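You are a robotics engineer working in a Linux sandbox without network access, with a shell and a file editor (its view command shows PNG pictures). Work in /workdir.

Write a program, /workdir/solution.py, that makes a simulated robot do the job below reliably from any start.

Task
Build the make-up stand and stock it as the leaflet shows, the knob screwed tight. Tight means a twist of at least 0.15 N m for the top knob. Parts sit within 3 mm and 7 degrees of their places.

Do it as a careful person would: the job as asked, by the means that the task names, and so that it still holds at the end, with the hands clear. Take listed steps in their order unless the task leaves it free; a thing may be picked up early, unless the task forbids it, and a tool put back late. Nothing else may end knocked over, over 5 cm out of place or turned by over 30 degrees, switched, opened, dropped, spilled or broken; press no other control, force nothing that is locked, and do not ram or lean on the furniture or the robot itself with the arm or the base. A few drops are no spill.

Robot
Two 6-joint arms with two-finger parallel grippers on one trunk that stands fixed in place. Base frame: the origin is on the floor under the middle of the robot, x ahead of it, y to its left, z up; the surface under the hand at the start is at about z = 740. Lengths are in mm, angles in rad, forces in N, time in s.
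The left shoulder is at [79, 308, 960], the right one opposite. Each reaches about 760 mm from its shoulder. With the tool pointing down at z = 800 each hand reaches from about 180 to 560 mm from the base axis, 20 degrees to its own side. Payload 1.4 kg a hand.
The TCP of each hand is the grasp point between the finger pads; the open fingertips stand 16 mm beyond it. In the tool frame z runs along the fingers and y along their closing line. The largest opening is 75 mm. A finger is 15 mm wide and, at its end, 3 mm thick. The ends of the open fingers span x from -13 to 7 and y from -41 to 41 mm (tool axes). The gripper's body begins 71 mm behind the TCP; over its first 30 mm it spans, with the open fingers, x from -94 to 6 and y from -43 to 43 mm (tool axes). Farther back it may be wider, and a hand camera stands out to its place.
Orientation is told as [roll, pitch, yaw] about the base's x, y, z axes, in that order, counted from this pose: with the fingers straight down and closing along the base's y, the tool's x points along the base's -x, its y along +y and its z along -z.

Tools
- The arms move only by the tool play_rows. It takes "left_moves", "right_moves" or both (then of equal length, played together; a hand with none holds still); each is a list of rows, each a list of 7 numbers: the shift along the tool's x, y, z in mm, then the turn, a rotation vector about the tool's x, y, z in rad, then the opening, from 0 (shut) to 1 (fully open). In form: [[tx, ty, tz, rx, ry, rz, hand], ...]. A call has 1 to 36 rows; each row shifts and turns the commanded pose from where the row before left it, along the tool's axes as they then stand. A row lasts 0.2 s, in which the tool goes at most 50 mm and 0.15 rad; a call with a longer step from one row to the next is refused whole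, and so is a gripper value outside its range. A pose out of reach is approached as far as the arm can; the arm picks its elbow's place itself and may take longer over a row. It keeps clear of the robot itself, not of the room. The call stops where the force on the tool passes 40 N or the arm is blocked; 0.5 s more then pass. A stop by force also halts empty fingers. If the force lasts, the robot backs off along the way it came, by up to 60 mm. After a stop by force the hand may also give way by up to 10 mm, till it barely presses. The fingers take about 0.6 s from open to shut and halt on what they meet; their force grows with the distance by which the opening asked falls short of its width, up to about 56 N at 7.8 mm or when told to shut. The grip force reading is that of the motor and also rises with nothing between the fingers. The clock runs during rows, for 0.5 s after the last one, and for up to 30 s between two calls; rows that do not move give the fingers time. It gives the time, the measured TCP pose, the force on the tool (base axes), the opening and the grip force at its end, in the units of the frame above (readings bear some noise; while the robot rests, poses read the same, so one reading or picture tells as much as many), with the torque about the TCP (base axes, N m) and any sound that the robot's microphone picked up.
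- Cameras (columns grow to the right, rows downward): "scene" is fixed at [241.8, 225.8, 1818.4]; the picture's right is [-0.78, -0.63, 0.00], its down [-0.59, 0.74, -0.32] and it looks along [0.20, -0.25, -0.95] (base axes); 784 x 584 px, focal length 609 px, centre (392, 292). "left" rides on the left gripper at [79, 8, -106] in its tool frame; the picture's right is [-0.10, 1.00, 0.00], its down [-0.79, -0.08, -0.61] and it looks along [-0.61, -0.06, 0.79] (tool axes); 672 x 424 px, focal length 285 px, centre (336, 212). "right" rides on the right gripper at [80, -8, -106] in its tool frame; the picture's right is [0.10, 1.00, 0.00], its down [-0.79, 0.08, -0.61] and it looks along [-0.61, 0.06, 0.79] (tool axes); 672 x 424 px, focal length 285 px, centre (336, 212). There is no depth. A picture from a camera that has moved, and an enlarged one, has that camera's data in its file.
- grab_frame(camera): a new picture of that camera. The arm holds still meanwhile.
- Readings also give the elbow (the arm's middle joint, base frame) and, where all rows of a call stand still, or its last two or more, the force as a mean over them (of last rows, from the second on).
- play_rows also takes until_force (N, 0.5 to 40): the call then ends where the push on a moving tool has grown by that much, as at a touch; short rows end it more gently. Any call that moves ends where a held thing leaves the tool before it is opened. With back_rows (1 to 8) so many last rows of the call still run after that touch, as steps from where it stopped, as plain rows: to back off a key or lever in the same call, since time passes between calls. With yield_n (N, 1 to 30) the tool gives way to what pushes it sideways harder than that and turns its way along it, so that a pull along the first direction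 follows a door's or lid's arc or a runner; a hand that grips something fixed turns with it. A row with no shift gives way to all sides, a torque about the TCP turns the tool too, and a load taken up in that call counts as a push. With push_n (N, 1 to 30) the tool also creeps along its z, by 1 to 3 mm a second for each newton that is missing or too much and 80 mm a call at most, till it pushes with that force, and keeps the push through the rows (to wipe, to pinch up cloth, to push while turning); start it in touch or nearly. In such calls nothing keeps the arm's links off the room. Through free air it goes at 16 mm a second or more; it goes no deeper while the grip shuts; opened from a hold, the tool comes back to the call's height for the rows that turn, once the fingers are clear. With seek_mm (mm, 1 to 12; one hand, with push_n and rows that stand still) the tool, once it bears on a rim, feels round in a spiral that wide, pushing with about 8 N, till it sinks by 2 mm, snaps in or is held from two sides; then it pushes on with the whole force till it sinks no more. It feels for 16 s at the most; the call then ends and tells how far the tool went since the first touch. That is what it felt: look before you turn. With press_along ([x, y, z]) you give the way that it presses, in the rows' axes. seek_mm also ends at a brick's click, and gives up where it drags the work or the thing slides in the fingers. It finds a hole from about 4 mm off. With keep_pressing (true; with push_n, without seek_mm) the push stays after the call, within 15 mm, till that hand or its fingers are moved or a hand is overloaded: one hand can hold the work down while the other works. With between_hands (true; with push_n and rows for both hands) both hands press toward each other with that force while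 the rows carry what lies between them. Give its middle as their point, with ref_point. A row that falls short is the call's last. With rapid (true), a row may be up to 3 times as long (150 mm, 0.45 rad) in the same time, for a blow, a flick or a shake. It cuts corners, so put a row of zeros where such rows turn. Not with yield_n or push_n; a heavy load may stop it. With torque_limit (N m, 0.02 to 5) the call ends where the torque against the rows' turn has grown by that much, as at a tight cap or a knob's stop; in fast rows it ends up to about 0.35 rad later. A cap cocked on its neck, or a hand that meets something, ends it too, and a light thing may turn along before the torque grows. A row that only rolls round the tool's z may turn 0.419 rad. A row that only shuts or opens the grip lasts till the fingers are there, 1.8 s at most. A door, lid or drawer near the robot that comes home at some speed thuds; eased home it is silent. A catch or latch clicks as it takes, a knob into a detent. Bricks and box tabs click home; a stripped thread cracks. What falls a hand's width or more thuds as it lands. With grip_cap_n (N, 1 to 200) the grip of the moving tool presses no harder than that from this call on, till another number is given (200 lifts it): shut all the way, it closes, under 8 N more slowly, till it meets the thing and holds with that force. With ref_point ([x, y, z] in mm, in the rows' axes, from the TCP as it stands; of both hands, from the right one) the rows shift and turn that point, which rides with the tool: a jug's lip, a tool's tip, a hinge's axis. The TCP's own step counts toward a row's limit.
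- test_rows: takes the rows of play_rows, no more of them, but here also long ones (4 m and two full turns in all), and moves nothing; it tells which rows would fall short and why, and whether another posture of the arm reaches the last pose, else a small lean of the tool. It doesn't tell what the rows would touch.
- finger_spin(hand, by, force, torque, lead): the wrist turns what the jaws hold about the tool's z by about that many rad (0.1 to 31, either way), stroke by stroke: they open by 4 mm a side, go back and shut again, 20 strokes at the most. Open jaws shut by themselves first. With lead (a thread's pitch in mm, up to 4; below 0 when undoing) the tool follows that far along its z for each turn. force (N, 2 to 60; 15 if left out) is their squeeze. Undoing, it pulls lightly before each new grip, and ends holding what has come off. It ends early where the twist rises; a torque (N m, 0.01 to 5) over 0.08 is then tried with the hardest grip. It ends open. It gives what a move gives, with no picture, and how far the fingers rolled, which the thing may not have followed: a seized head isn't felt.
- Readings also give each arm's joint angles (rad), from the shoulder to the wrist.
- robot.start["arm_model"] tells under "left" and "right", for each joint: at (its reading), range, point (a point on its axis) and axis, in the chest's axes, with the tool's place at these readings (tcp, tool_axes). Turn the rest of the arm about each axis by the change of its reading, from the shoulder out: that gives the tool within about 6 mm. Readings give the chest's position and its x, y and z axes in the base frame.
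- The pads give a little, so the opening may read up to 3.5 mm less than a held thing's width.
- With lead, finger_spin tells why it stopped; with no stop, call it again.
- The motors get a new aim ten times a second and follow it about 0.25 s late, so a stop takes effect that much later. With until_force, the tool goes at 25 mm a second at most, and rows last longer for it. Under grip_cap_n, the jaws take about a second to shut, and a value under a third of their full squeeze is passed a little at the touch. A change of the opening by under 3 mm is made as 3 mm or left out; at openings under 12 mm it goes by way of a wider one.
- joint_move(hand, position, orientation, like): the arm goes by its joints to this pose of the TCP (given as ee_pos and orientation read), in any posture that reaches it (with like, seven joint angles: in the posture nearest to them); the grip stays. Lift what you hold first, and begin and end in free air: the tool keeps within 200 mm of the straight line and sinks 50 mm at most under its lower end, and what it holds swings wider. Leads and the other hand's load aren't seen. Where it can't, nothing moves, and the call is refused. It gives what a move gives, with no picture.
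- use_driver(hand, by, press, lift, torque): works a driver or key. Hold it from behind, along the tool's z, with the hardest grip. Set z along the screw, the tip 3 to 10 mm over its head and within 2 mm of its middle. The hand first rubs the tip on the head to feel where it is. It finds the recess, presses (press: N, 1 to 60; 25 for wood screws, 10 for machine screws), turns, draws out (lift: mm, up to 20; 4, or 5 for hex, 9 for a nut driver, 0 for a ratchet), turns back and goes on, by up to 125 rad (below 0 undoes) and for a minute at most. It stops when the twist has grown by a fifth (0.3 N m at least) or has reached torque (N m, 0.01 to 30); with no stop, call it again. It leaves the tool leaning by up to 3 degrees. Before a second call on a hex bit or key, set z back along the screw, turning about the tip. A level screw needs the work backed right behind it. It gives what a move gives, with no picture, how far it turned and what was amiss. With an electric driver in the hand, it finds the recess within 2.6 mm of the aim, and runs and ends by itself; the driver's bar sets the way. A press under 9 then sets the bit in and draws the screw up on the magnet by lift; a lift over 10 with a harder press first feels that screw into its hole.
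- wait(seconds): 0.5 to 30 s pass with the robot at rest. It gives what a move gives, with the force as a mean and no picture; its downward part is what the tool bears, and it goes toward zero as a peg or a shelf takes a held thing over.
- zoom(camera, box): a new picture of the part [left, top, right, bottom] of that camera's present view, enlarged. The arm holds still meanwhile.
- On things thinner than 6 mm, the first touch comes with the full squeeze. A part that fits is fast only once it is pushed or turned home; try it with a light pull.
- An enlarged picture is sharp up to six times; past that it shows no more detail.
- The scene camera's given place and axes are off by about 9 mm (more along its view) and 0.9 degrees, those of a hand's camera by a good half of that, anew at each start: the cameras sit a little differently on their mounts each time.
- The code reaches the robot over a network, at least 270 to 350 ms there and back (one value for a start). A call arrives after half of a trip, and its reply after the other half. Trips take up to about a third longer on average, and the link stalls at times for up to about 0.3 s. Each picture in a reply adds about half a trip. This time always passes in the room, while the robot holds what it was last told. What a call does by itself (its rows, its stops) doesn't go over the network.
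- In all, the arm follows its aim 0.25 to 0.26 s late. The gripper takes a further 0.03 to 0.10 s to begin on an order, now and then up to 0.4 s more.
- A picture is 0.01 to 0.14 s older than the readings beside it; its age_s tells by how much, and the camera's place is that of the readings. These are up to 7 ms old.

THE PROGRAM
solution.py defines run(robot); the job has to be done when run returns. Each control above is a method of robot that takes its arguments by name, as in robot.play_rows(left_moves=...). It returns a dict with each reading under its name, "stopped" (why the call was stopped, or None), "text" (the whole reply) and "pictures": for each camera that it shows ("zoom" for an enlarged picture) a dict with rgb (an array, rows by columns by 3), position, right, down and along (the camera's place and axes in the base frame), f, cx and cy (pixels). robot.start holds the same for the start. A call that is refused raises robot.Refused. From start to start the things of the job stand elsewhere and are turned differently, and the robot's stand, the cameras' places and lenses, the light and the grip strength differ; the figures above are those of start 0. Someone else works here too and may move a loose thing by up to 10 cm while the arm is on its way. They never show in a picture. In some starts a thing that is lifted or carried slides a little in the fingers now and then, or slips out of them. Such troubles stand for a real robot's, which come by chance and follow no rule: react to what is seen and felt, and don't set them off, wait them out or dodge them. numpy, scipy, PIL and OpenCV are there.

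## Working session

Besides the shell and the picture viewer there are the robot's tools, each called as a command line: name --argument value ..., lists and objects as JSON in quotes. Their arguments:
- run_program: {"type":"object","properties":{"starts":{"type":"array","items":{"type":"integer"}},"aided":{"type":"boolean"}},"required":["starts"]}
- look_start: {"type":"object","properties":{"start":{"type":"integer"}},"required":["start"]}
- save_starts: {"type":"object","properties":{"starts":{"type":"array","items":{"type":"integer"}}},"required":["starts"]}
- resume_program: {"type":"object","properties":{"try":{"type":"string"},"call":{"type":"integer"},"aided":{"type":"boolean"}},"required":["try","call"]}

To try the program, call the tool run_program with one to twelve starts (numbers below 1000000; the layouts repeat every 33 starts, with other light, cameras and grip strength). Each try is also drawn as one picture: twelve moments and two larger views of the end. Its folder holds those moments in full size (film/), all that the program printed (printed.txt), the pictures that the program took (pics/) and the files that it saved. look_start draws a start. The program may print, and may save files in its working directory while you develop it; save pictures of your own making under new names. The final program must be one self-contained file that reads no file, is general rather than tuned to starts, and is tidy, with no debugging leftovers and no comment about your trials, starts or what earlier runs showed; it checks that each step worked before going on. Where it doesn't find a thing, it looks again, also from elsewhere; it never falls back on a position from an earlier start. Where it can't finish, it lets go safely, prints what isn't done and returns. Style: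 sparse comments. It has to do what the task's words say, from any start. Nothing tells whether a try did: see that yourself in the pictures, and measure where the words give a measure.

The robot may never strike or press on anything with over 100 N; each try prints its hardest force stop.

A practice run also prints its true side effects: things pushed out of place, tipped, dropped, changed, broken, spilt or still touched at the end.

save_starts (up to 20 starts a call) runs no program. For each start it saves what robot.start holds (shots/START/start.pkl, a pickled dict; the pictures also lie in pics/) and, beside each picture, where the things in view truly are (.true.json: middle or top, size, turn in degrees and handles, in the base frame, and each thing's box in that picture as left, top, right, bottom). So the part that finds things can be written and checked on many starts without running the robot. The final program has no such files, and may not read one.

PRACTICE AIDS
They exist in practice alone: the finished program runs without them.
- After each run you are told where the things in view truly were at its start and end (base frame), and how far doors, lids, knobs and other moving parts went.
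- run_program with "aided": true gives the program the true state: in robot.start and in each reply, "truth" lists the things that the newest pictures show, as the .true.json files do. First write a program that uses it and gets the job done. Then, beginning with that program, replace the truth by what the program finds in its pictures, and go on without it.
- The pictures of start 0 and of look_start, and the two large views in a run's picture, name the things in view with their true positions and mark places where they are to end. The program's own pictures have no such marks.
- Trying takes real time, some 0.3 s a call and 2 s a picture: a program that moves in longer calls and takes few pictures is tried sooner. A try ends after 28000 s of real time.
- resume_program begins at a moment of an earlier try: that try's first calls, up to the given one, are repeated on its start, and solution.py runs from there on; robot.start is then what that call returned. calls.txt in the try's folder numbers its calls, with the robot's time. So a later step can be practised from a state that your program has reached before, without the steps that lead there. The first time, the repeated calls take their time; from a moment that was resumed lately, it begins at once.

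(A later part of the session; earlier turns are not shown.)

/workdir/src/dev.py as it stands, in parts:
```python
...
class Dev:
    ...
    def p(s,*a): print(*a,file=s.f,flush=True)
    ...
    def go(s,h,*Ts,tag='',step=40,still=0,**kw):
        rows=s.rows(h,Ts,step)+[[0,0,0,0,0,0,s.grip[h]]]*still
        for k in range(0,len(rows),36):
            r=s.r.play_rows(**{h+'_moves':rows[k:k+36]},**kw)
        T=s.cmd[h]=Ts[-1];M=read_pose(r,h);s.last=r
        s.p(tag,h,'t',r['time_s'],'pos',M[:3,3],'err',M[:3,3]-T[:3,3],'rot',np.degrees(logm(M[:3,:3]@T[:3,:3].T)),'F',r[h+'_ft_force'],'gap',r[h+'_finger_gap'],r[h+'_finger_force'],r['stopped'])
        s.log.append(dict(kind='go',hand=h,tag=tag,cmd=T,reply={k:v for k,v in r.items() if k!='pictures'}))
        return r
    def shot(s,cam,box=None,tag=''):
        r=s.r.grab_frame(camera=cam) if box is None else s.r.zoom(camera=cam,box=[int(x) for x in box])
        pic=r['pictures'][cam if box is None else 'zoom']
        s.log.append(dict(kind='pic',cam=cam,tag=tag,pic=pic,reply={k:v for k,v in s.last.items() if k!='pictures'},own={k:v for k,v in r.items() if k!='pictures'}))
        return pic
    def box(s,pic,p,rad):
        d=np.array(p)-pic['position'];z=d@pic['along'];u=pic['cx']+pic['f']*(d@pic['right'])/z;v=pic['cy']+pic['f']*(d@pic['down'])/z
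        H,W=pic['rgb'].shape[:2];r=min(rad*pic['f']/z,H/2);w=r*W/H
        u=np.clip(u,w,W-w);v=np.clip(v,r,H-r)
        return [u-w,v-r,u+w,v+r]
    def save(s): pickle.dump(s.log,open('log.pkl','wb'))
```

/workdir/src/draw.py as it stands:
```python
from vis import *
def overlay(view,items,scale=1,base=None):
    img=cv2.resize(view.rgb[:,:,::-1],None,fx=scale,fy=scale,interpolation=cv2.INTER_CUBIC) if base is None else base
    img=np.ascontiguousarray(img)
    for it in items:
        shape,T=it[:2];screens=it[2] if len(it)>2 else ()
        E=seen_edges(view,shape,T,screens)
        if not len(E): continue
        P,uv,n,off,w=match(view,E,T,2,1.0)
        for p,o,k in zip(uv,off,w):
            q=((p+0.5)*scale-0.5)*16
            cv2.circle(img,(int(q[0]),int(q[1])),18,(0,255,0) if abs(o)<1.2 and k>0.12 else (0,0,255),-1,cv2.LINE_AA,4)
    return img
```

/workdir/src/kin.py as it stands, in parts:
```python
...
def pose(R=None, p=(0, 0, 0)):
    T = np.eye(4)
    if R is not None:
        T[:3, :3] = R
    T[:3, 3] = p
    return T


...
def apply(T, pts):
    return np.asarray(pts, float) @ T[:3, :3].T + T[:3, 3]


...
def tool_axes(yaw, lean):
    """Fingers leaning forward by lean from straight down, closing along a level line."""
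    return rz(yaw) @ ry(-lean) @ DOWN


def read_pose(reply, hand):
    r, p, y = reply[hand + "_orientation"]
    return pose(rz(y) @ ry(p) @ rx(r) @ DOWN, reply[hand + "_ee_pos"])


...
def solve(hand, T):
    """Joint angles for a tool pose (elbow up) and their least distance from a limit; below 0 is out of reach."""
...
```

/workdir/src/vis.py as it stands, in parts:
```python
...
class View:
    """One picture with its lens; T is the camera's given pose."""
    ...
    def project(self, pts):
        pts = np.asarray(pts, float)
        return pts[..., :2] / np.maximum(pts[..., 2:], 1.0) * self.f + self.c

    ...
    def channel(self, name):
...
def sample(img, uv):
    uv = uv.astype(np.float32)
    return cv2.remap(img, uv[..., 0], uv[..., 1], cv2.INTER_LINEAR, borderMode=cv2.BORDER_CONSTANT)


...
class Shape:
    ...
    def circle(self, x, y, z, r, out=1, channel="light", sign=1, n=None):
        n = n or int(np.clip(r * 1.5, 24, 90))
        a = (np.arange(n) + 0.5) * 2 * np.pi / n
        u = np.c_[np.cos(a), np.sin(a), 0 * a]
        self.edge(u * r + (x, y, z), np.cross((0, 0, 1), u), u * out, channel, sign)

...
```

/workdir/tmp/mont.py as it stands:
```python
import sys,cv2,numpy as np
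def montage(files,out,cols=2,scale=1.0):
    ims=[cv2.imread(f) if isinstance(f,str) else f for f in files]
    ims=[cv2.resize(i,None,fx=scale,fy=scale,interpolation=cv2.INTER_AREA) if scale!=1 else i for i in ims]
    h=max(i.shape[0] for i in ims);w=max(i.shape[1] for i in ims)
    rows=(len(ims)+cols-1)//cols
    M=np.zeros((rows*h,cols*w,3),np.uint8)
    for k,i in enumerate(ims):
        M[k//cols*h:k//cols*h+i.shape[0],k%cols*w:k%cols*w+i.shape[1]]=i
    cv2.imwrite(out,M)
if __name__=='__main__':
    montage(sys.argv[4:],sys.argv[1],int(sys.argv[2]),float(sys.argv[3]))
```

View /workdir/tmp/a.png

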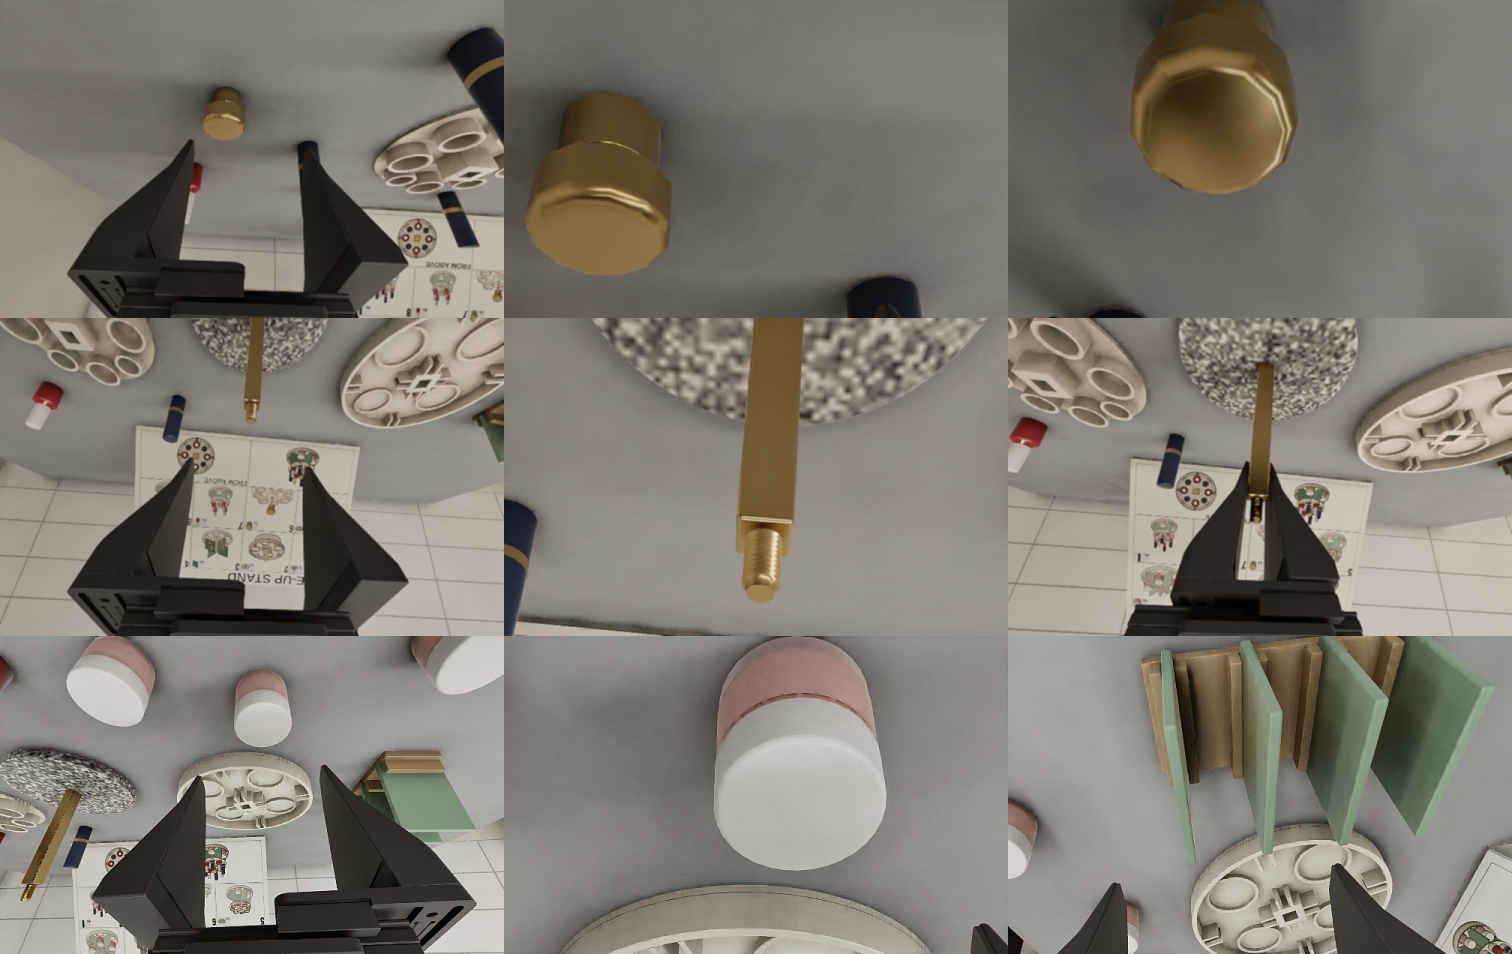

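```bash
cd /workdir/tmp; P=../runs/002_start0/pics; python mont.py a.png 4 0.5 $P/001_zoom.png $P/002_zoom.png $P/003_zoom.png $P/004_zoom.png $P/005_zoom.png $P/006_zoom.png $P/007_zoom.png $P/008_zoom.png $P/009_zoom.png $P/010_zoom.png; python - <<'E'
import json
for s in (0,1,2):
    d=json.load(open(f'/workdir/shots/{s}/pics/000_scene.true.json'))
    print(type(d), d[0] if isinstance(d,list) else d)
    break
E
```

```text
<class 'dict'> {'time_s': 0.0, 'things': [{'name': 'large tier', 'centre': [543.0, 198.0, 750.0], 'size': [176.0, 176.0, 20.0], 'yaw': 12.0, 'tilt': 0, 'foot_top_z': [740.0, 760.0], 'box': [218, 326, 319, 426]}, {'name': 'small tier', 'centre': [520.0, -185.0, 753.0], 'size': [146.0, 146.0, 26.0], 'yaw': -90.0, 'tilt': 0, 'foot_top_z': [740.0, 766.0], 'box': [376, 199, 451, 268]}, {'name': 'divider panel', 'centre': [490.0, 382.0, 786.0], 'size': [69.0, 5.0, 76.0], 'yaw': -97.0, 'tilt': 0, 'foot_top_z': [748.0, 824.0], 'box': [188, 460, 235, 493]}, {'name': 'night cream jar', 'centre': [361.0, 344.0, 759.0], 'size': [39.0, 39.0, 38.0], 'yaw': -86.0, 'tilt': 0, 'foot_top_z': [740.0, 778.0], 'box': [275, 499, 301, 524]}, {'name': 'nail varnish bottle', 'centre': [347.0, 53.0, 774.0], 'size': [28.0, 28.0, 68.0], 'yaw': 119.0, 'tilt': 0, 'foot_top_z': [740.0, 808.0], 'box': [398, 371, 414, 390]}, {'name': 'navy lipstick', 'centre': [416.0, -269.0, 776.0], 'size': [21.0, 21.0, 72.0], 'yaw': -115.0, 'tilt': 0, 'foot_top_z': [740.0, 812.0], 'box': [476, 213, 493, 239]}, {'name': 'divider panel', 'centre': [528.0, 377.0, 786.0], 'size': [69.0, 5.0, 76.0], 'yaw': -97.0, 'tilt': 0, 'foot_top_z': [748.0, 824.0], 'box': [173, 442, 221, 476]}, {'name': 'night cream jar', 'centre': [360.0, -74.0, 759.0], 'size': [39.0, 39.0, 38.0], 'yaw': 33.0, 'tilt': 0, 'foot_top_z':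 [740.0, 778.0], 'box': [433, 310, 456, 336]}, {'name': 'nail varnish bottle', 'centre': [385.0, -196.0, 774.0], 'size': [28.0, 28.0, 68.0], 'yaw': 22.0, 'tilt': 0, 'foot_top_z': [740.0, 808.0], 'box': [465, 253, 482, 277]}, {'name': 'navy lipstick', 'centre': [524.0, -332.0, 776.0], 'size': [21.0, 21.0, 72.0], 'yaw': -1.0, 'tilt': 0, 'foot_top_z': [740.0, 812.0], 'box': [452, 158, 467, 185]}, {'name': 'divider panel', 'centre': [565.0, 372.0, 786.0], 'size': [69.0, 5.0, 76.0], 'yaw': -97.0, 'tilt': 0, 'foot_top_z': [748.0, 824.0], 'box': [159, 424, 208, 459]}, {'name': 'night cream jar', 'centre': [361.0, 141.0, 759.0], 'size': [39.0, 39.0, 38.0], 'yaw': -1.0, 'tilt': 0, 'foot_top_z': [740.0, 778.0], 'box': [356, 402, 379, 427]}, {'name': 'nail varnish bottle', 'centre': [624.0, -293.0, 774.0], 'size': [28.0, 28.0, 68.0], 'yaw': 109.0, 'tilt': 0, 'foot_top_z': [740.0, 808.0], 'box': [400, 145, 414, 172]}, {'name': 'navy lipstick', 'centre': [396.0, -133.0, 776.0], 'size': [21.0, 21.0, 72.0], 'yaw': -31.0, 'tilt': 0, 'foot_top_z': [740.0, 812.0], 'box': [442, 273, 457, 296]}, {'name': 'divider panel', 'centre': [603.0, 367.0, 786.0], 'size': [69.0, 5.0, 76.0], 'yaw': -97.0, 'tilt': 0, 'foot_top_z': [748.0, 824.0], 'box': [145, 407, 194, 443]}, {'name': 'night cream jar', 'centre': [392.0, 230.0, 759.0], 'size': [39.0, 39.0, 38.0], 'yaw': 29.0, 'tilt': 0, 'foot_top_z': [740.0, 778.0], 'box': [308, 431, 333, 456]}]}
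```

View /workdir/tmp/a.png

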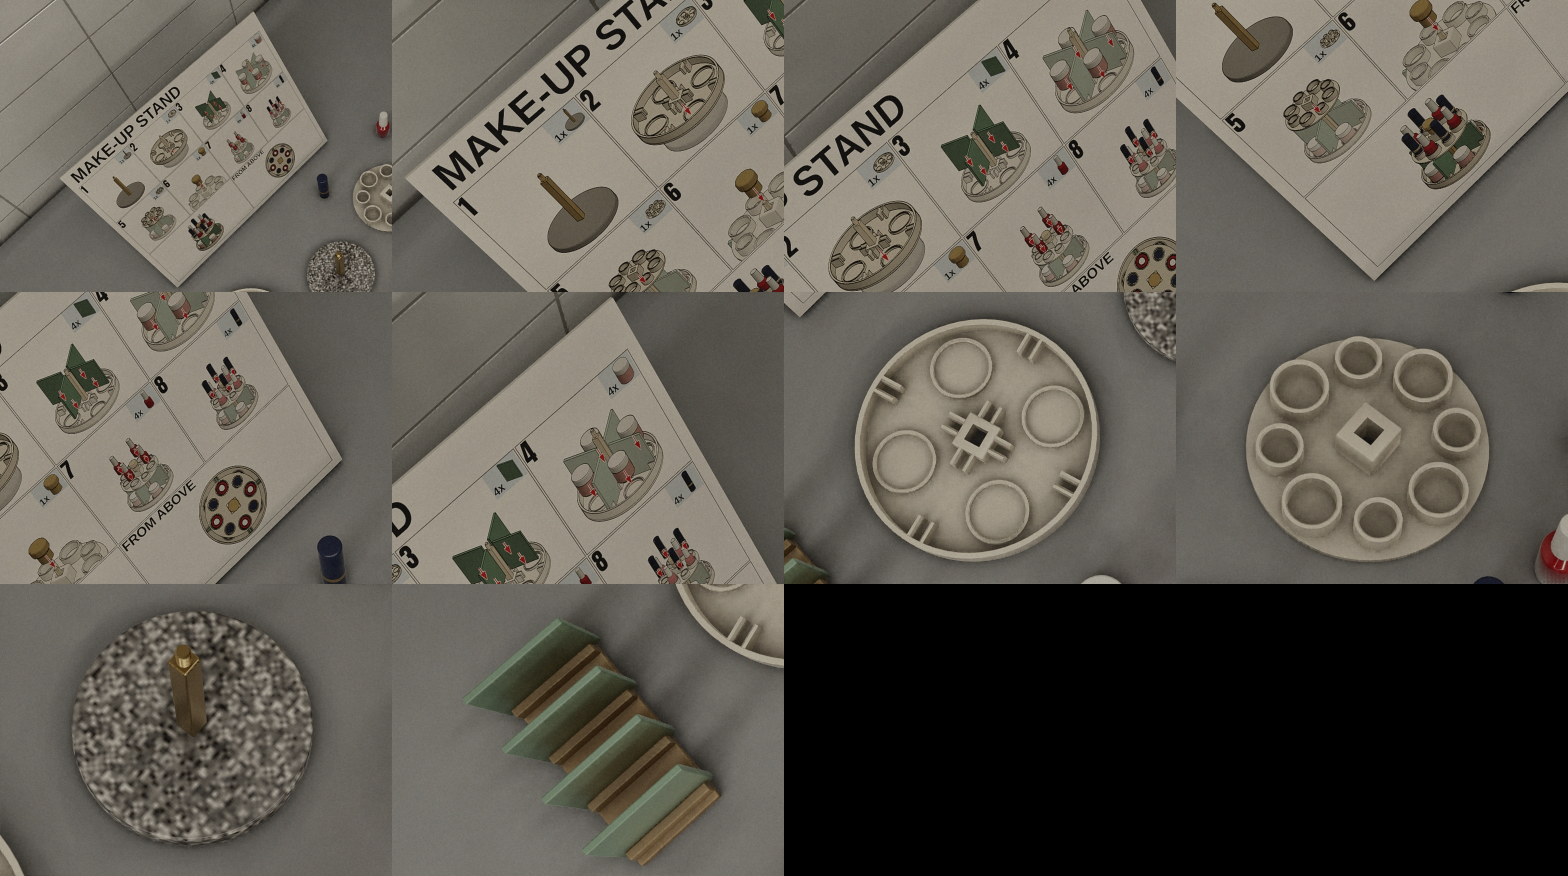

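```bash
cd /workdir/tmp; cat > b1.py <<'E'
from shapecal import *
ims=[];out={}
for s in range(20):
    d=pickle.load(open(f'../shots/{s}/start.pkl','rb'));v=View(d['pictures']['scene'])
    tr=json.load(open(f'../shots/{s}/pics/000_scene.true.json'))['things']
    xs=np.arange(250,800,2.);ys=np.arange(-600,600,2.)
    G=np.stack([*np.meshgrid(xs,ys,indexing='ij'),np.full((len(xs),len(ys)),752.)],-1)
    uv=v.project(apply(inv(v.T),G.reshape(-1,3))).reshape(len(xs),len(ys),2)
    L=v.channel('light');hp=np.abs(L-cv2.GaussianBlur(L,(0,0),2))
    t=np.minimum(sample(hp,uv),0.1);k=np.zeros((61,61),np.float32);cv2.circle(k,(30,30),30,1,-1);k/=k.sum()
    sc=cv2.filter2D(t,-1,k);i,j=np.unravel_index(sc.argmax(),sc.shape);b=np.array([xs[i],ys[j]]);out[s]=b
    print(s,b,'%.3f'%sc.max(),'dist',[int(np.hypot(b[0]-60,b[1]-300*x)) for x in(1,-1)],'cam',v.T[:3,3].round(),int(v.f))
    uv=v.project(apply(inv(v.T),(G*[1,1,0]+[0,0,745]).reshape(-1,3))).reshape(len(xs),len(ys),2)
    im=sample(v.rgb,uv)[::-1,::-1,::-1];ims.append(np.ascontiguousarray(im))
pickle.dump(out,open('bases.pkl','wb'))
montage(ims,'a.png',3,0.85)
for z in(870,885,900):
  for lean in(0,5,10):
    print(z,lean,[max([r for r in range(300,700,2) if solve('left',pose(tool_axes(np.radians(y),np.radians(lean)),(60+r,300,z)))[1]>0.01]) for y in(0,30,60,90,110)])
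E
python b1.py
```

```text
0 [488.   6.] 0.092 dist [519, 526] cam [ 242.  226. 1818.] 608
1 [506.  82.] 0.091 dist [496, 587] cam [-598. 1086. 1854.] 802
2 [ 500. -102.] 0.087 dist [595, 482] cam [  38.  888. 2243.] 802
3 [538.  22.] 0.095 dist [552, 576] cam [ 453.  732. 1511.] 527
4 [542. -72.] 0.094 dist [608, 533] cam [ 352. -595. 1665.] 604
5 [528. 126.] 0.095 dist [499, 632] cam [ 392.  778. 1607.] 635
6 [446. 106.] 0.096 dist [432, 560] cam [ 144.  677. 1635.] 642
7 [546. 416.] 0.073 dist [499, 865] cam [ 113. -444. 1639.] 580
8 [438.  48.] 0.077 dist [454, 513] cam [ -61.  427. 1670.] 625
9 [496.   4.] 0.086 dist [526, 531] cam [ 396. -637. 1625.] 553
10 [482. 102.] 0.092 dist [466, 582] cam [ -11.  735. 1482.] 734
11 [ 430. -268.] 0.081 dist [677, 371] cam [ 359.  692. 1560.] 503
12 [536.  24.] 0.090 dist [550, 575] cam [ 265.   82. 1836.] 638
13 [ 452. -478.] 0.076 dist [871, 430] cam [  26.  754. 1983.] 760
14 [ 250. -600.] 0.087 dist [919, 355] cam [-144. 1379. 1709.] 802
15 [466. 104.] 0.095 dist [450, 572] cam [ 204.  709. 1696.] 684
16 [492. 502.] 0.077 dist [476, 910] cam [ 151. -479. 1639.] 621
17 [420. -34.] 0.095 dist [491, 447] cam [  94.   76. 1772.] 701
18 [530.  80.] 0.096 dist [518, 604] cam [ 315. -466. 1707.] 623
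19 [ 564. -140.] 0.081 dist [669, 528] cam [-370.  960. 2098.] 802
870 0 [466, 472, 486, 508, 524]
870 5 [488, 490, 500, 508, 514]
870 10 [508, 510, 510, 508, 504]
885 0 [460, 464, 480, 502, 516]
885 5 [484, 486, 494, 502, 508]
885 10 [504, 504, 504, 502, 496]
900 0 [452, 456, 472, 494, 508]
900 5 [476, 480, 486, 494, 498]
900 10 [498, 498, 498, 494, 486]
```

View /workdir/tmp/a.png

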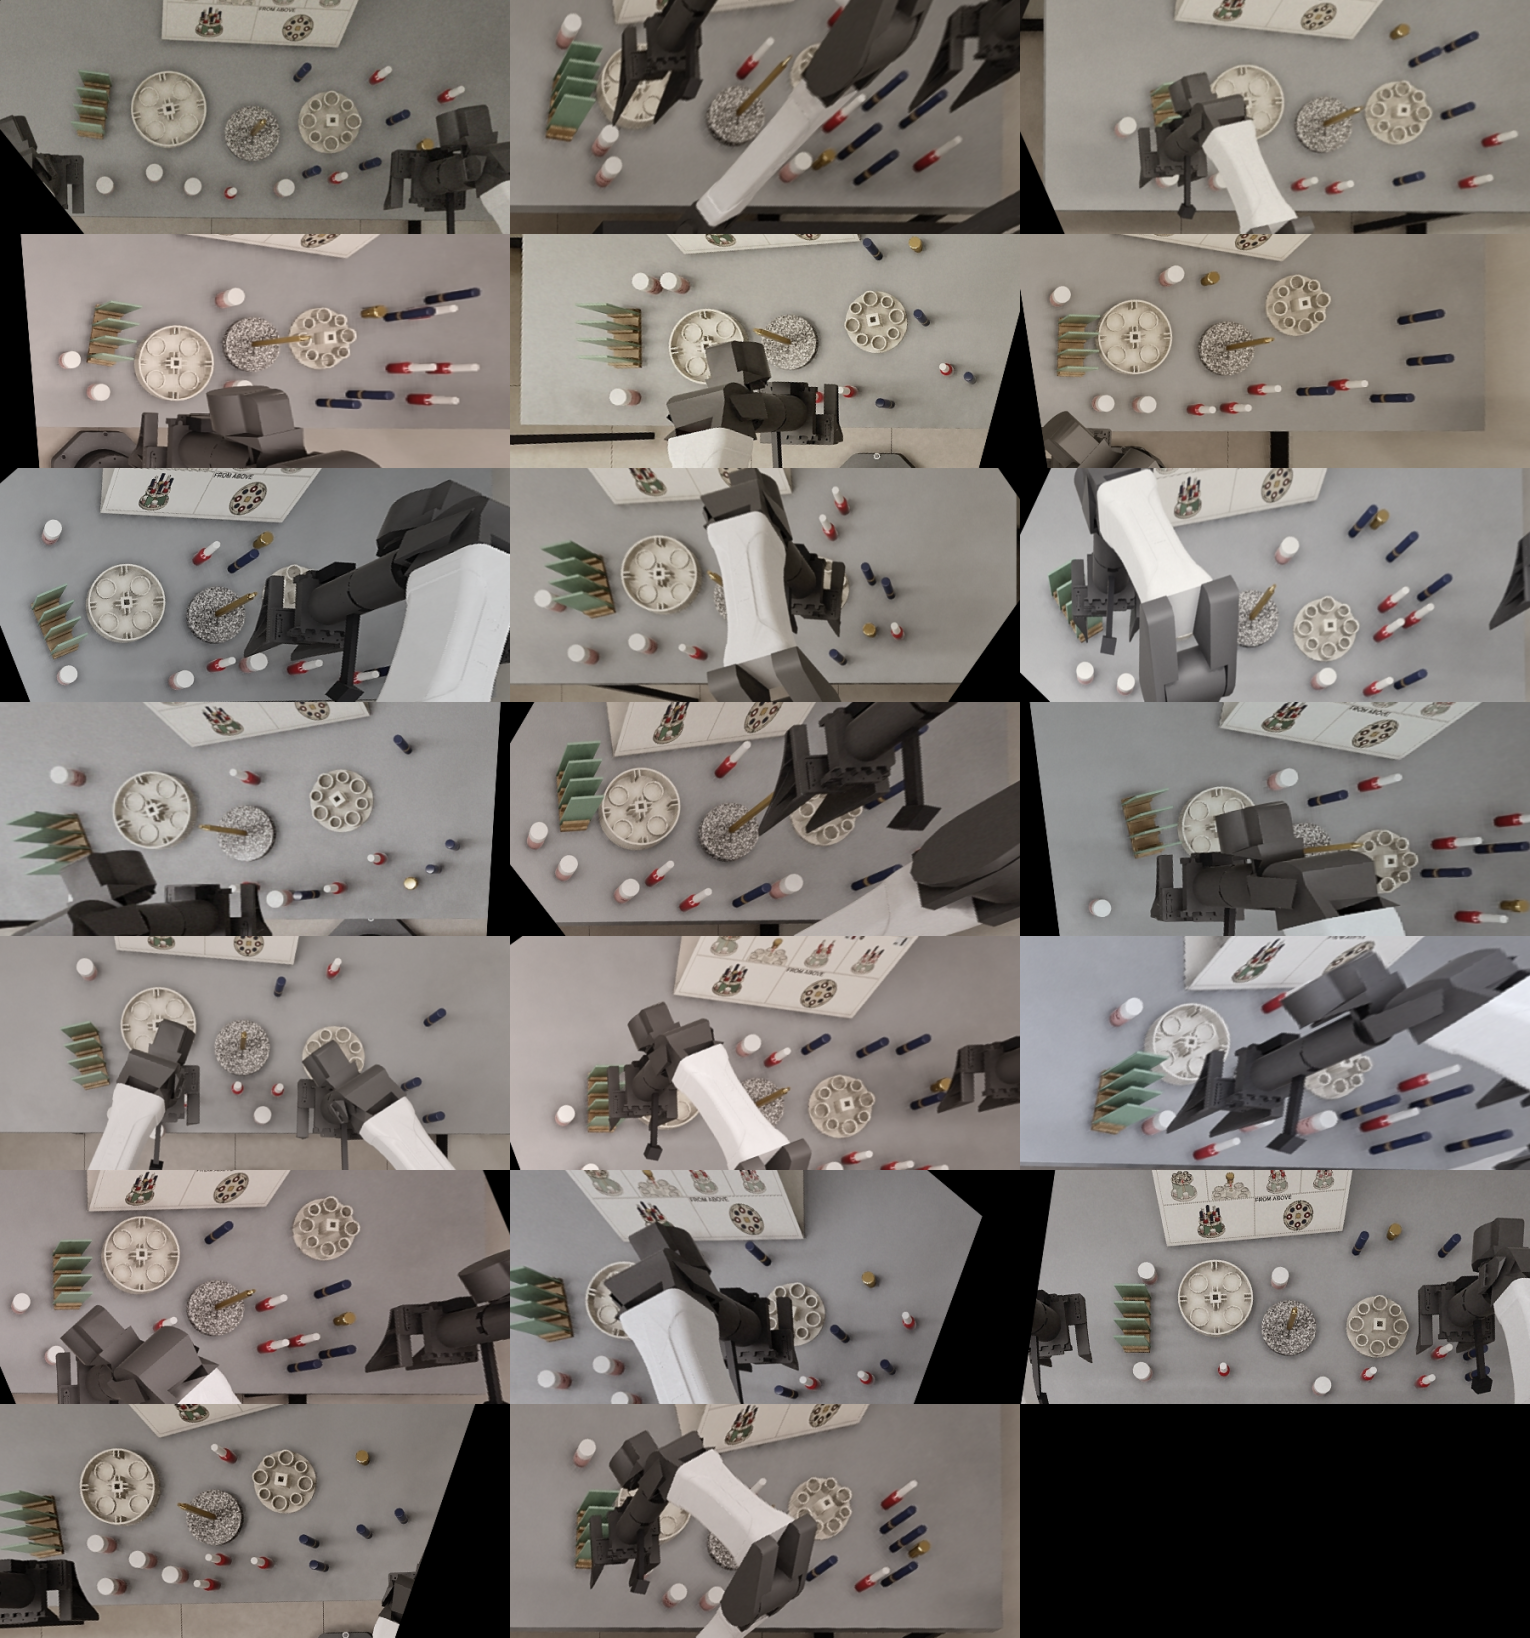

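```bash
cd /workdir; cat > solution.py <<'E'
import sys;sys.path.insert(0,'/workdir/src')
from dev import *
def run(robot):
    d=Dev(robot);D=np.radians;sc=robot.start['pictures']['scene']
    def P(yaw,lean,p): return pose(tool_axes(D(yaw),D(lean)),p)
    def zs(p,r,tag=''): d.shot('scene',d.box(sc,p,r),tag)
    h='right'
    d.grip[h]=.6
    d.go(h,P(2,30,(490,0,930)))
    d.go(h,P(2,30,(494,1,842)),step=15,still=2)
    d.grip[h]=0;T=d.cmd[h];d.go(h,T,still=4,tag='shut')
    d.go(h,P(2,30,(494,1,867)),step=5,still=3,tag='lift');d.shot(h)
    d.go(h,P(50,30,(432,1,867)),step=10,still=3,tag='carry');d.shot(h);zs((450,-5,790),120,'held')
    d.go(h,P(50,30,(432,1,842)),step=4,still=3,tag='down');d.shot(h)
    for y in(40,30,20,35,50):
        r=d.go(h,P(y,30,(432,1,842)),step=4,still=2,tag=f'slide{y}');d.p(r['right_ft_torque'])
        if y==20: d.shot(h)
    d.grip[h]=.6;d.go(h,d.cmd[h],still=3);d.go(h,P(50,30,(420,-10,930)));d.shot(h)
    d.go(h,P(0,0,(200,-480,1000)))
    d.go('left',P(0,0,(200,480,1000)));d.shot('scene');zs((450,-5,790),120,'end')
    d.save()
E
```

```text
(no output)
```

run_program --starts '[0]'

```text
start 0: the program ran to its end; ended at 37 s after 23 calls; force stops 0; side effects: none; picture: runs/008_start0/film.png
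truly, at the start (base frame, mm): large tier middle [543.0, 198.0, 750.0], turned 12.0 degrees; small tier middle [520.0, -185.0, 753.0], turned -90.0 degrees; divider panel middle [490.0, 382.0, 786.0], turned -97.0 degrees; night cream jar middle [361.0, 344.0, 759.0], turned -86.0 degrees; nail varnish bottle middle [347.0, 53.0, 774.0], turned 119.0 degrees; navy lipstick middle [416.0, -269.0, 776.0], turned -115.0 degrees; divider panel middle [528.0, 377.0, 786.0], turned -97.0 degrees; night cream jar middle [360.0, -74.0, 759.0], turned 33.0 degrees; nail varnish bottle middle [385.0, -196.0, 774.0], turned 22.0 degrees; navy lipstick middle [524.0, -332.0, 776.0], turned -1.0 degrees; divider panel middle [565.0, 372.0, 786.0], turned -97.0 degrees; night cream jar middle [361.0, 141.0, 759.0], turned -1.0 degrees; nail varnish bottle middle [624.0, -293.0, 774.0], turned 109.0 degrees; navy lipstick middle [396.0, -133.0, 776.0], turned -31.0 degrees; divider panel middle [603.0, 367.0, 786.0], turned -97.0 degrees; night cream jar middle [392.0, 230.0, 759.0], turned 29.0 degrees
truly, at the end (base frame, mm): large tier middle [543.0, 198.0, 750.0], turned 12.0 degrees; small tier middle [520.0, -185.0, 753.0], turned -90.0 degrees; divider panel middle [490.0, 382.0, 786.0], turned -97.0 degrees; night cream jar middle [361.0, 344.0, 759.0], turned -86.0 degrees; nail varnish bottle middle [347.0, 53.0, 774.0], turned 119.0 degrees; navy lipstick middle [416.0, -269.0, 776.0], turned -115.0 degrees; divider panel middle [528.0, 377.0, 786.0], turned -97.0 degrees; night cream jar middle [357.0, -78.0, 759.0], turned 32.0 degrees; nail varnish bottle middle [385.0, -196.0, 774.0], turned 22.0 degrees; navy lipstick middle [524.0, -332.0, 776.0], turned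 -1.0 degrees; divider panel middle [565.0, 372.0, 786.0], turned -97.0 degrees; night cream jar middle [361.0, 141.0, 759.0], turned -1.0 degrees; nail varnish bottle middle [624.0, -293.0, 774.0], turned 109.0 degrees; navy lipstick middle [396.0, -133.0, 776.0], turned -31.0 degrees; divider panel middle [603.0, 367.0, 786.0], turned -97.0 degrees; night cream jar middle [392.0, 230.0, 759.0], turned 29.0 degrees
```

```bash
cd /workdir/runs/008_start0; cat log.txt | cut -c1-200; ls pics | grep png | tr '\n' ' '; cd pics; python ../../../tmp/mont.py ../../../tmp/a.png 3 0.7 $(ls *.png | tail -n +4)
```

```text
 right t 2.4 pos [487.8   0.6 929.6] err [-2.2  0.6 -0.4] rot [0.43 0.4  0.83] F [-7.2, -7.0, -2.1] gap 45.0 0.1 None
 right t 4.8 pos [492.2   1.4 844.6] err [-1.8  0.4  2.6] rot [-0.01  0.38  0.52] F [0.3, 1.0, 2.4] gap 45.0 0.1 None
shut right t 7.1 pos [492.5   1.9 843.4] err [-1.5  0.9  1.4] rot [0.23 0.44 0.43] F [-9.6, -6.6, 0.4] gap 11.5 56.2 None
lift right t 9.6 pos [486.7  -1.2 855.2] err [ -7.3  -2.2 -11.8] rot [-0.89  2.06  0.36] F [1.3, 0.4, -11.4] gap 11.5 56.4 None
carry right t 12.9 pos [424.6  -6.7 858.9] err [-7.4 -7.7 -8.1] rot [-1.89  2.07 -0.59] F [5.5, 3.5, -8.9] gap 11.5 55.9 None
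down right t 16.8 pos [423.3  -6.9 845.2] err [-8.7 -7.9  3.2] rot [-1.63  2.11 -0.48] F [-4.5, -3.8, 14.2] gap 11.5 56.5 None
slide40 right t 19.1 pos [419.7  -5.8 844.6] err [-12.3  -6.8   2.6] rot [-1.56  2.64  2.41] F [-1.6, -3.4, 15.9] gap 11.5 56.4 None
[-0.02, 0.18, 0.37]
slide30 right t 20.8 pos [419.6  -1.3 844.4] err [-12.4  -2.3   2.4] rot [-0.48  2.36  2.53] F [-3.9, -2.5, 9.4] gap 11.5 55.9 None
[0.13, 0.16, 0.32]
slide20 right t 22.5 pos [422.2   5.5 843.6] err [-9.8  4.5  1.6] rot [1.57 2.08 1.8 ] F [-9.7, -3.9, 6.0] gap 11.5 56.3 None
[-0.12, -0.08, 0.03]
slide35 right t 24.9 pos [422.9  -0.8 843.4] err [-9.1 -1.8  1.4] rot [-0.12  2.04 -1.01] F [-8.8, -5.5, 6.8] gap 11.5 55.5 None
[0.11, -0.05, -0.1]
slide50 right t 26.7 pos [430.5  -0.1 843.9] err [-1.5 -1.1  1.9] rot [ 0.24  0.59 -1.64] F [1.6, 2.2, 5.0] gap 11.5 56.1 None
[-0.25, 0.38, -0.27]
 right t 28.5 pos [430.3  -0.9 842.5] err [-1.7 -1.9  0.5] rot [-0.16  0.13 -0.73] F [0.3, 0.9, 0.9] gap 44.6 0.0 None
 right t 29.9 pos [422.9  -6.9 929.3] err [ 2.9  3.1 -0.7] rot [ 0.85 -1.17 -0.59] F [-0.1, 0.9, -3.2] gap 44.6 0.0 None
 right t 34.0 pos [ 201.6 -477.2  997.4] err [ 1.6  2.8 -2.6] rot [ 0.11 -1.03 -0.92] F [-2.9, 2.4, -2.0] gap 44.6 0.1 None
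 left t 35.4 pos [203.5 480.8 998.3] err [ 3.5  0.8 -1.7] rot [0.8  0.01 2.01] F [0.9, -0.2, -3.0] gap 74.9 0.1 None
000_left.png 000_right.png 000_scene.png 006_right.png 009_right.png 010_zoom.png 012_right.png 017_right.png 024_right.png 028_scene.png 029_zoom.png 
```

View /workdir/tmp/a.png

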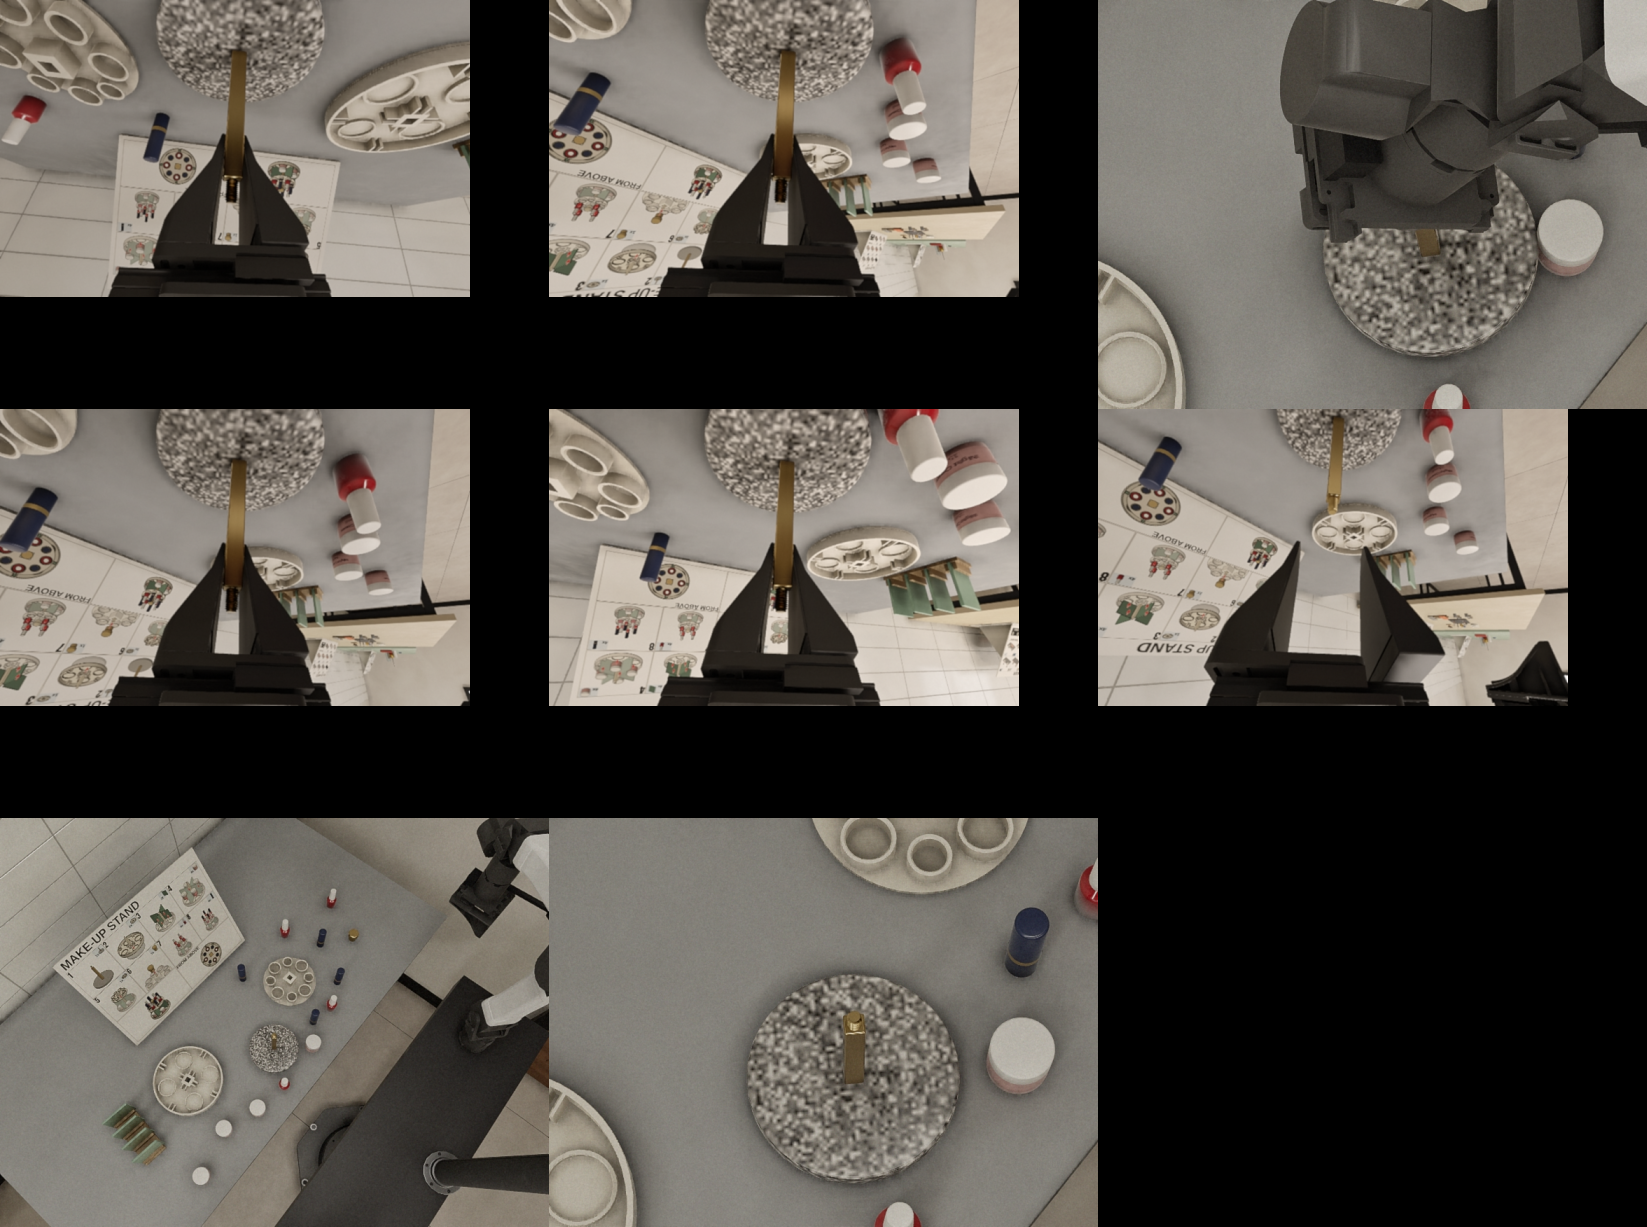

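```bash
cd /workdir
cd tmp; cat > f1.py <<'E'
from shapecal import *
log=pickle.load(open('../runs/004_start0/log.pkl','rb'))
q0=None
for tag,T,r in log:
    qc=solve('left',T)[0];M=read_pose(r,'left');q=solve('left',M)[0]
    if q0 is None:q0=qc
    print(tag.ljust(8),'%.1f'%r['time_s'],'cmd',np.degrees(qc-q0),'act',np.degrees(q-q0),'e',(M[:3,3]-T[:3,3]).round(1))
E
ls ../runs/004_start0 ../runs/003_start0; python f1.py | head -50 | sed 's/  */ /g'
```

```text
../runs/003_start0:
calls.txt
film
film.png
log.pkl
pics
printed.txt
solution.py

../runs/004_start0:
film
film.png
log.txt
pics
printed.txt
solution.pyTraceback (most recent call last):
  File "/workdir/tmp/f1.py", line 2, in <module>
    log=pickle.load(open('../runs/004_start0/log.pkl','rb'))
                    ~~~~^^^^^^^^^^^^^^^^^^^^^^^^^^^^^^^^^^^
FileNotFoundError: [Errno 2] No such file or directory: '../runs/004_start0/log.pkl'
```

```bash
cd /workdir/tmp; sed -i 's/004_start0/003_start0/' f1.py; python f1.py | head -46 | sed 's/  */ /g'
```

```text
a 2.5 cmd [0. 0. 0. 0. 0. 0.] act [-0.1 -0.25 0.71 -1.19 -0.13 -1.02] e [ 2. 0.6 -1.8]
same 3.5 cmd [0. 0. 0. 0. 0. 0.] act [-0.05 -0.2 0.61 -0.85 -0.14 -0.62] e [ 0.9 0.2 -1.5]
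same 5.6 cmd [0. 0. 0. 0. 0. 0.] act [-0.04 -0.18 0.56 -0.83 -0.14 -0.56] e [ 1. 0.1 -1.5]
ax0 1 7.2 cmd [-0.03 0.25 -0.42 0.16 0. -0.03] act [-0.12 -0.15 0.3 -0.7 -0.11 -0.64] e [ 0.8 0.6 -0.6]
ax0 1 8.2 cmd [-0.06 0.5 -0.83 0.33 0. -0.06] act [-0.12 0.28 -0.59 -0.24 -0.11 -0.64] e [1.5 0.2 0.2]
ax0 1 9.2 cmd [-0.09 0.75 -1.25 0.5 0. -0.09] act [-0.14 0.32 -0.6 -0.16 -0.14 -0.65] e [0.2 0.3 0. ]
ax0 1 10.3 cmd [-0.12 1.01 -1.68 0.67 0. -0.12] act [-0.13 0.69 -1.27 0.13 -0.14 -0.64] e [ 0.6 -0.1 0.2]
ax0 2 11.6 cmd [-0.18 1.52 -2.54 1.01 0. -0.18] act [-0.18 1.13 -2.01 0.46 -0.08 -0.58] e [0.3 0. 0.3]
ax0 2 12.6 cmd [-0.24 2.04 -3.41 1.37 0. -0.24] act [-0.3 1.79 -3.2 0.96 -0.14 -0.59] e [1. 0.1 0.6]
ax0 2 13.7 cmd [-0.3 2.57 -4.29 1.73 0. -0.3 ] act [-0.25 2.22 -3.82 1.17 -0.08 -0.65] e [ 0.4 -0.4 0.2]
ax0 -1 14.7 cmd [-0.27 2.3 -3.85 1.55 0. -0.27] act [-0.26 2.38 -4.03 1.2 -0.14 -0.55] e [ 2. -0.7 -0.1]
ax0 -1 15.8 cmd [-0.24 2.04 -3.41 1.37 0. -0.24] act [-0.18 2.36 -4.03 1.36 -0.1 -0.58] e [ 2.3 -1. 0.2]
ax0 -1 16.8 cmd [-0.21 1.78 -2.97 1.19 0. -0.21] act [-0.19 2.18 -3.2 1.17 -0.15 -0.59] e [ 0.6 -0.4 -1.8]
ax0 -1 18.0 cmd [-0.18 1.52 -2.54 1.01 0. -0.18] act [-0.17 1.94 -2.85 1.05 -0.15 -0.57] e [ 0.7 -0.4 -1.6]
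ax0 -2 19.1 cmd [-0.12 1.01 -1.68 0.67 0. -0.12] act [-0.11 1.44 -2.06 1.01 -0.09 -0.63] e [-0.2 0.1 -1.2]
ax0 -2 20.1 cmd [-0.06 0.5 -0.83 0.33 0. -0.06] act [-0.09 1.01 -1.17 0.97 -0.06 -0.6 ] e [-1.6 0.8 -1.6]
ax0 -2 21.1 cmd [0. 0. 0. 0. 0. 0.] act [-0.04 0.68 -0.68 0.81 -0.06 -0.55] e [-0.9 0.7 -1.3]
ax1 1 22.1 cmd [-0.13 -0.06 0.1 -0.04 0. -0.13] act [-0.18 0.32 -0.07 0.56 -0.06 -0.58] e [-2. 1. -1.4]
ax1 1 23.3 cmd [-0.26 -0.12 0.19 -0.08 0. -0.26] act [-0.26 0.27 0.02 0.41 -0.04 -0.55] e [-1.6 0.5 -1.5]
ax1 1 24.3 cmd [-0.38 -0.17 0.29 -0.11 0. -0.38] act [-0.28 0.23 0.08 0.38 -0.04 -0.57] e [-1.7 -0.3 -1.5]
ax1 1 25.3 cmd [-0.51 -0.23 0.38 -0.15 0. -0.51] act [-0.49 0.01 0.24 0.3 -0.13 -0.61] e [-1.6 -0.1 -0.7]
ax1 2 26.4 cmd [-0.77 -0.34 0.57 -0.22 0. -0.77] act [-0.6 0. 0.35 0.34 -0.04 -0.6 ] e [-2. -1. -1.]
ax1 2 27.5 cmd [-1.03 -0.45 0.75 -0.29 0. -1.03] act [-1.06 0.01 0.28 0.41 -0.04 -0.66] e [-1.2 0.1 -0.7]
ax1 2 28.5 cmd [-1.29 -0.56 0.92 -0.36 0. -1.29] act [-1.34 -0.13 0.6 0.35 -0.06 -0.77] e [-1.8 0.2 -1. ]
ax1 -1 29.5 cmd [-1.16 -0.5 0.83 -0.33 0. -1.16] act [-1.2 -0.11 0.59 0.22 -0.04 -0.8 ] e [-1.5 0.2 -1.2]
ax1 -1 30.5 cmd [-1.03 -0.45 0.75 -0.29 0. -1.03] act [-1.07 -0.22 0.74 0.18 -0.04 -0.73] e [-2.1 0.4 -1.1]
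ax1 -1 31.5 cmd [-0.9 -0.4 0.66 -0.26 0. -0.9 ] act [-1.02 -0.23 0.73 0.19 -0.04 -0.67] e [-2.2 1. -1. ]
ax1 -1 32.6 cmd [-0.77 -0.34 0.57 -0.22 0. -0.77] act [-0.87 -0.14 0.67 0.27 -0.06 -0.76] e [-2.6 1.1 -1.3]
ax1 -2 33.6 cmd [-0.51 -0.23 0.38 -0.15 0. -0.51] act [-0.59 -0.21 0.68 0.09 -0.12 -0.77] e [-2.3 0.9 -1. ]
ax1 -2 34.8 cmd [-0.26 -0.12 0.19 -0.08 0. -0.26] act [-0.35 -0.04 0.3 0.24 -0.11 -0.75] e [-1.8 1.1 -0.6]
ax1 -2 35.9 cmd [0. 0. 0. 0. 0. 0.] act [-0.22 -0.09 0.06 0.17 -0.15 -0.73] e [-0.6 1.8 0.5]
ax2 1 36.9 cmd [ 0. -0.03 -0.18 0.21 0. 0. ] act [-0.22 -0.09 0.04 0.19 -0.15 -0.73] e [-0.6 1.8 -0.4]
ax2 1 38.0 cmd [ 0. -0.05 -0.37 0.42 0. 0. ] act [-0.22 -0.09 -0.15 0.21 -0.11 -0.73] e [ 0.2 1.7 -0.7]
ax2 1 39.1 cmd [ 0. -0.08 -0.56 0.63 0. 0. ] act [-0.22 -0.04 -0.75 0.47 -0.16 -0.73] e [1.8 1.2 0.4]
ax2 1 40.1 cmd [ 0. -0.1 -0.75 0.85 0. 0. ] act [-0.13 -0.03 -0.93 0.71 -0.06 -0.65] e [1.5 0.9 0.1]
ax2 2 41.1 cmd [ 0. -0.14 -1.13 1.27 0. 0. ] act [-0.15 0.02 -1.38 1.03 -0.16 -0.67] e [ 2.1 0.6 -0.3]
ax2 2 42.2 cmd [ 0. -0.18 -1.52 1.7 0. 0. ] act [-0.09 -0.01 -1.83 1.41 -0.08 -0.54] e [ 2.5 0.2 -0.2]
ax2 2 43.2 cmd [ 0. -0.22 -1.91 2.14 0. 0. ] act [-0.12 -0.04 -2.18 1.9 -0.11 -0.63] e [ 2.1 0.5 -0.4]
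ax2 -1 44.2 cmd [ 0. -0.2 -1.72 1.92 0. 0. ] act [-0.13 0.03 -2.29 2.06 -0.13 -0.65] e [1.9 0.6 0.7]
ax2 -1 45.2 cmd [ 0. -0.18 -1.52 1.7 0. 0. ] act [-0.15 0.02 -2.06 2.01 -0.11 -0.55] e [1.1 0.9 0.9]
ax2 -1 46.3 cmd [ 0. -0.16 -1.32 1.49 0. 0. ] act [-0.15 -0.01 -1.99 1.98 -0.11 -0.55] e [1. 0.9 1.8]
ax2 -1 47.3 cmd [ 0. -0.14 -1.13 1.27 0. 0. ] act [-0.23 0.07 -1.86 1.98 -0.16 -0.63] e [0.4 1.5 1.8]
ax2 -2 48.3 cmd [ 0. -0.1 -0.75 0.85 0. 0. ] act [-0.11 0.02 -1.24 1.61 -0.09 -0.63] e [-0.9 1.2 1.6]
ax2 -2 49.3 cmd [ 0. -0.05 -0.37 0.42 0. 0. ] act [-0.18 0.05 -1.05 1.29 -0.06 -0.58] e [-0.3 1.6 2.5]
ax2 -2 50.4 cmd [0. 0. 0. 0. 0. 0.] act [-0.08 0.02 -0.35 0.72 -0.09 -0.6 ] e [-1.3 1.1 1.7]
rot0 1 51.4 cmd [ 0.37 0.25 -0.41 0.4 0.97 0.37] act [ 0.22 -0.05 -0.16 0.49 0.46 -0.3 ] e [-1.3 0.4 1.2]
```

```bash
cd /workdir/tmp; cat > c9.py <<'E'
from shapecal import *
log=pickle.load(open('/workdir/runs/006_start0/log.pkl','rb'))
ims=[]
for e in log:
    if e['kind']=='go': tag=e['tag'];continue
    if tag=='fing':
        print(e['cam'],e['pic']['f'],e['reply']['left_finger_gap'],e['reply']['right_finger_gap'])
        ims.append(cv2.LUT(e['pic']['rgb'][:,:,::-1].copy(),(255*(np.arange(256)/255)**.6).astype(np.uint8)))
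montage(ims[:8],'a.png',2)
E
python c9.py
```

```text
left 284.6 74.9 74.9
left 793.9 74.9 74.9
left 284.6 50.0 74.9
left 284.6 24.8 74.9
left 284.6 0.0 74.9
left 793.9 0.0 74.9
right 284.6 0.0 74.9
right 793.9 0.0 74.9
right 284.6 0.0 50.0
right 284.6 0.0 24.8
right 284.6 0.0 0.0
right 793.9 0.0 0.0
```

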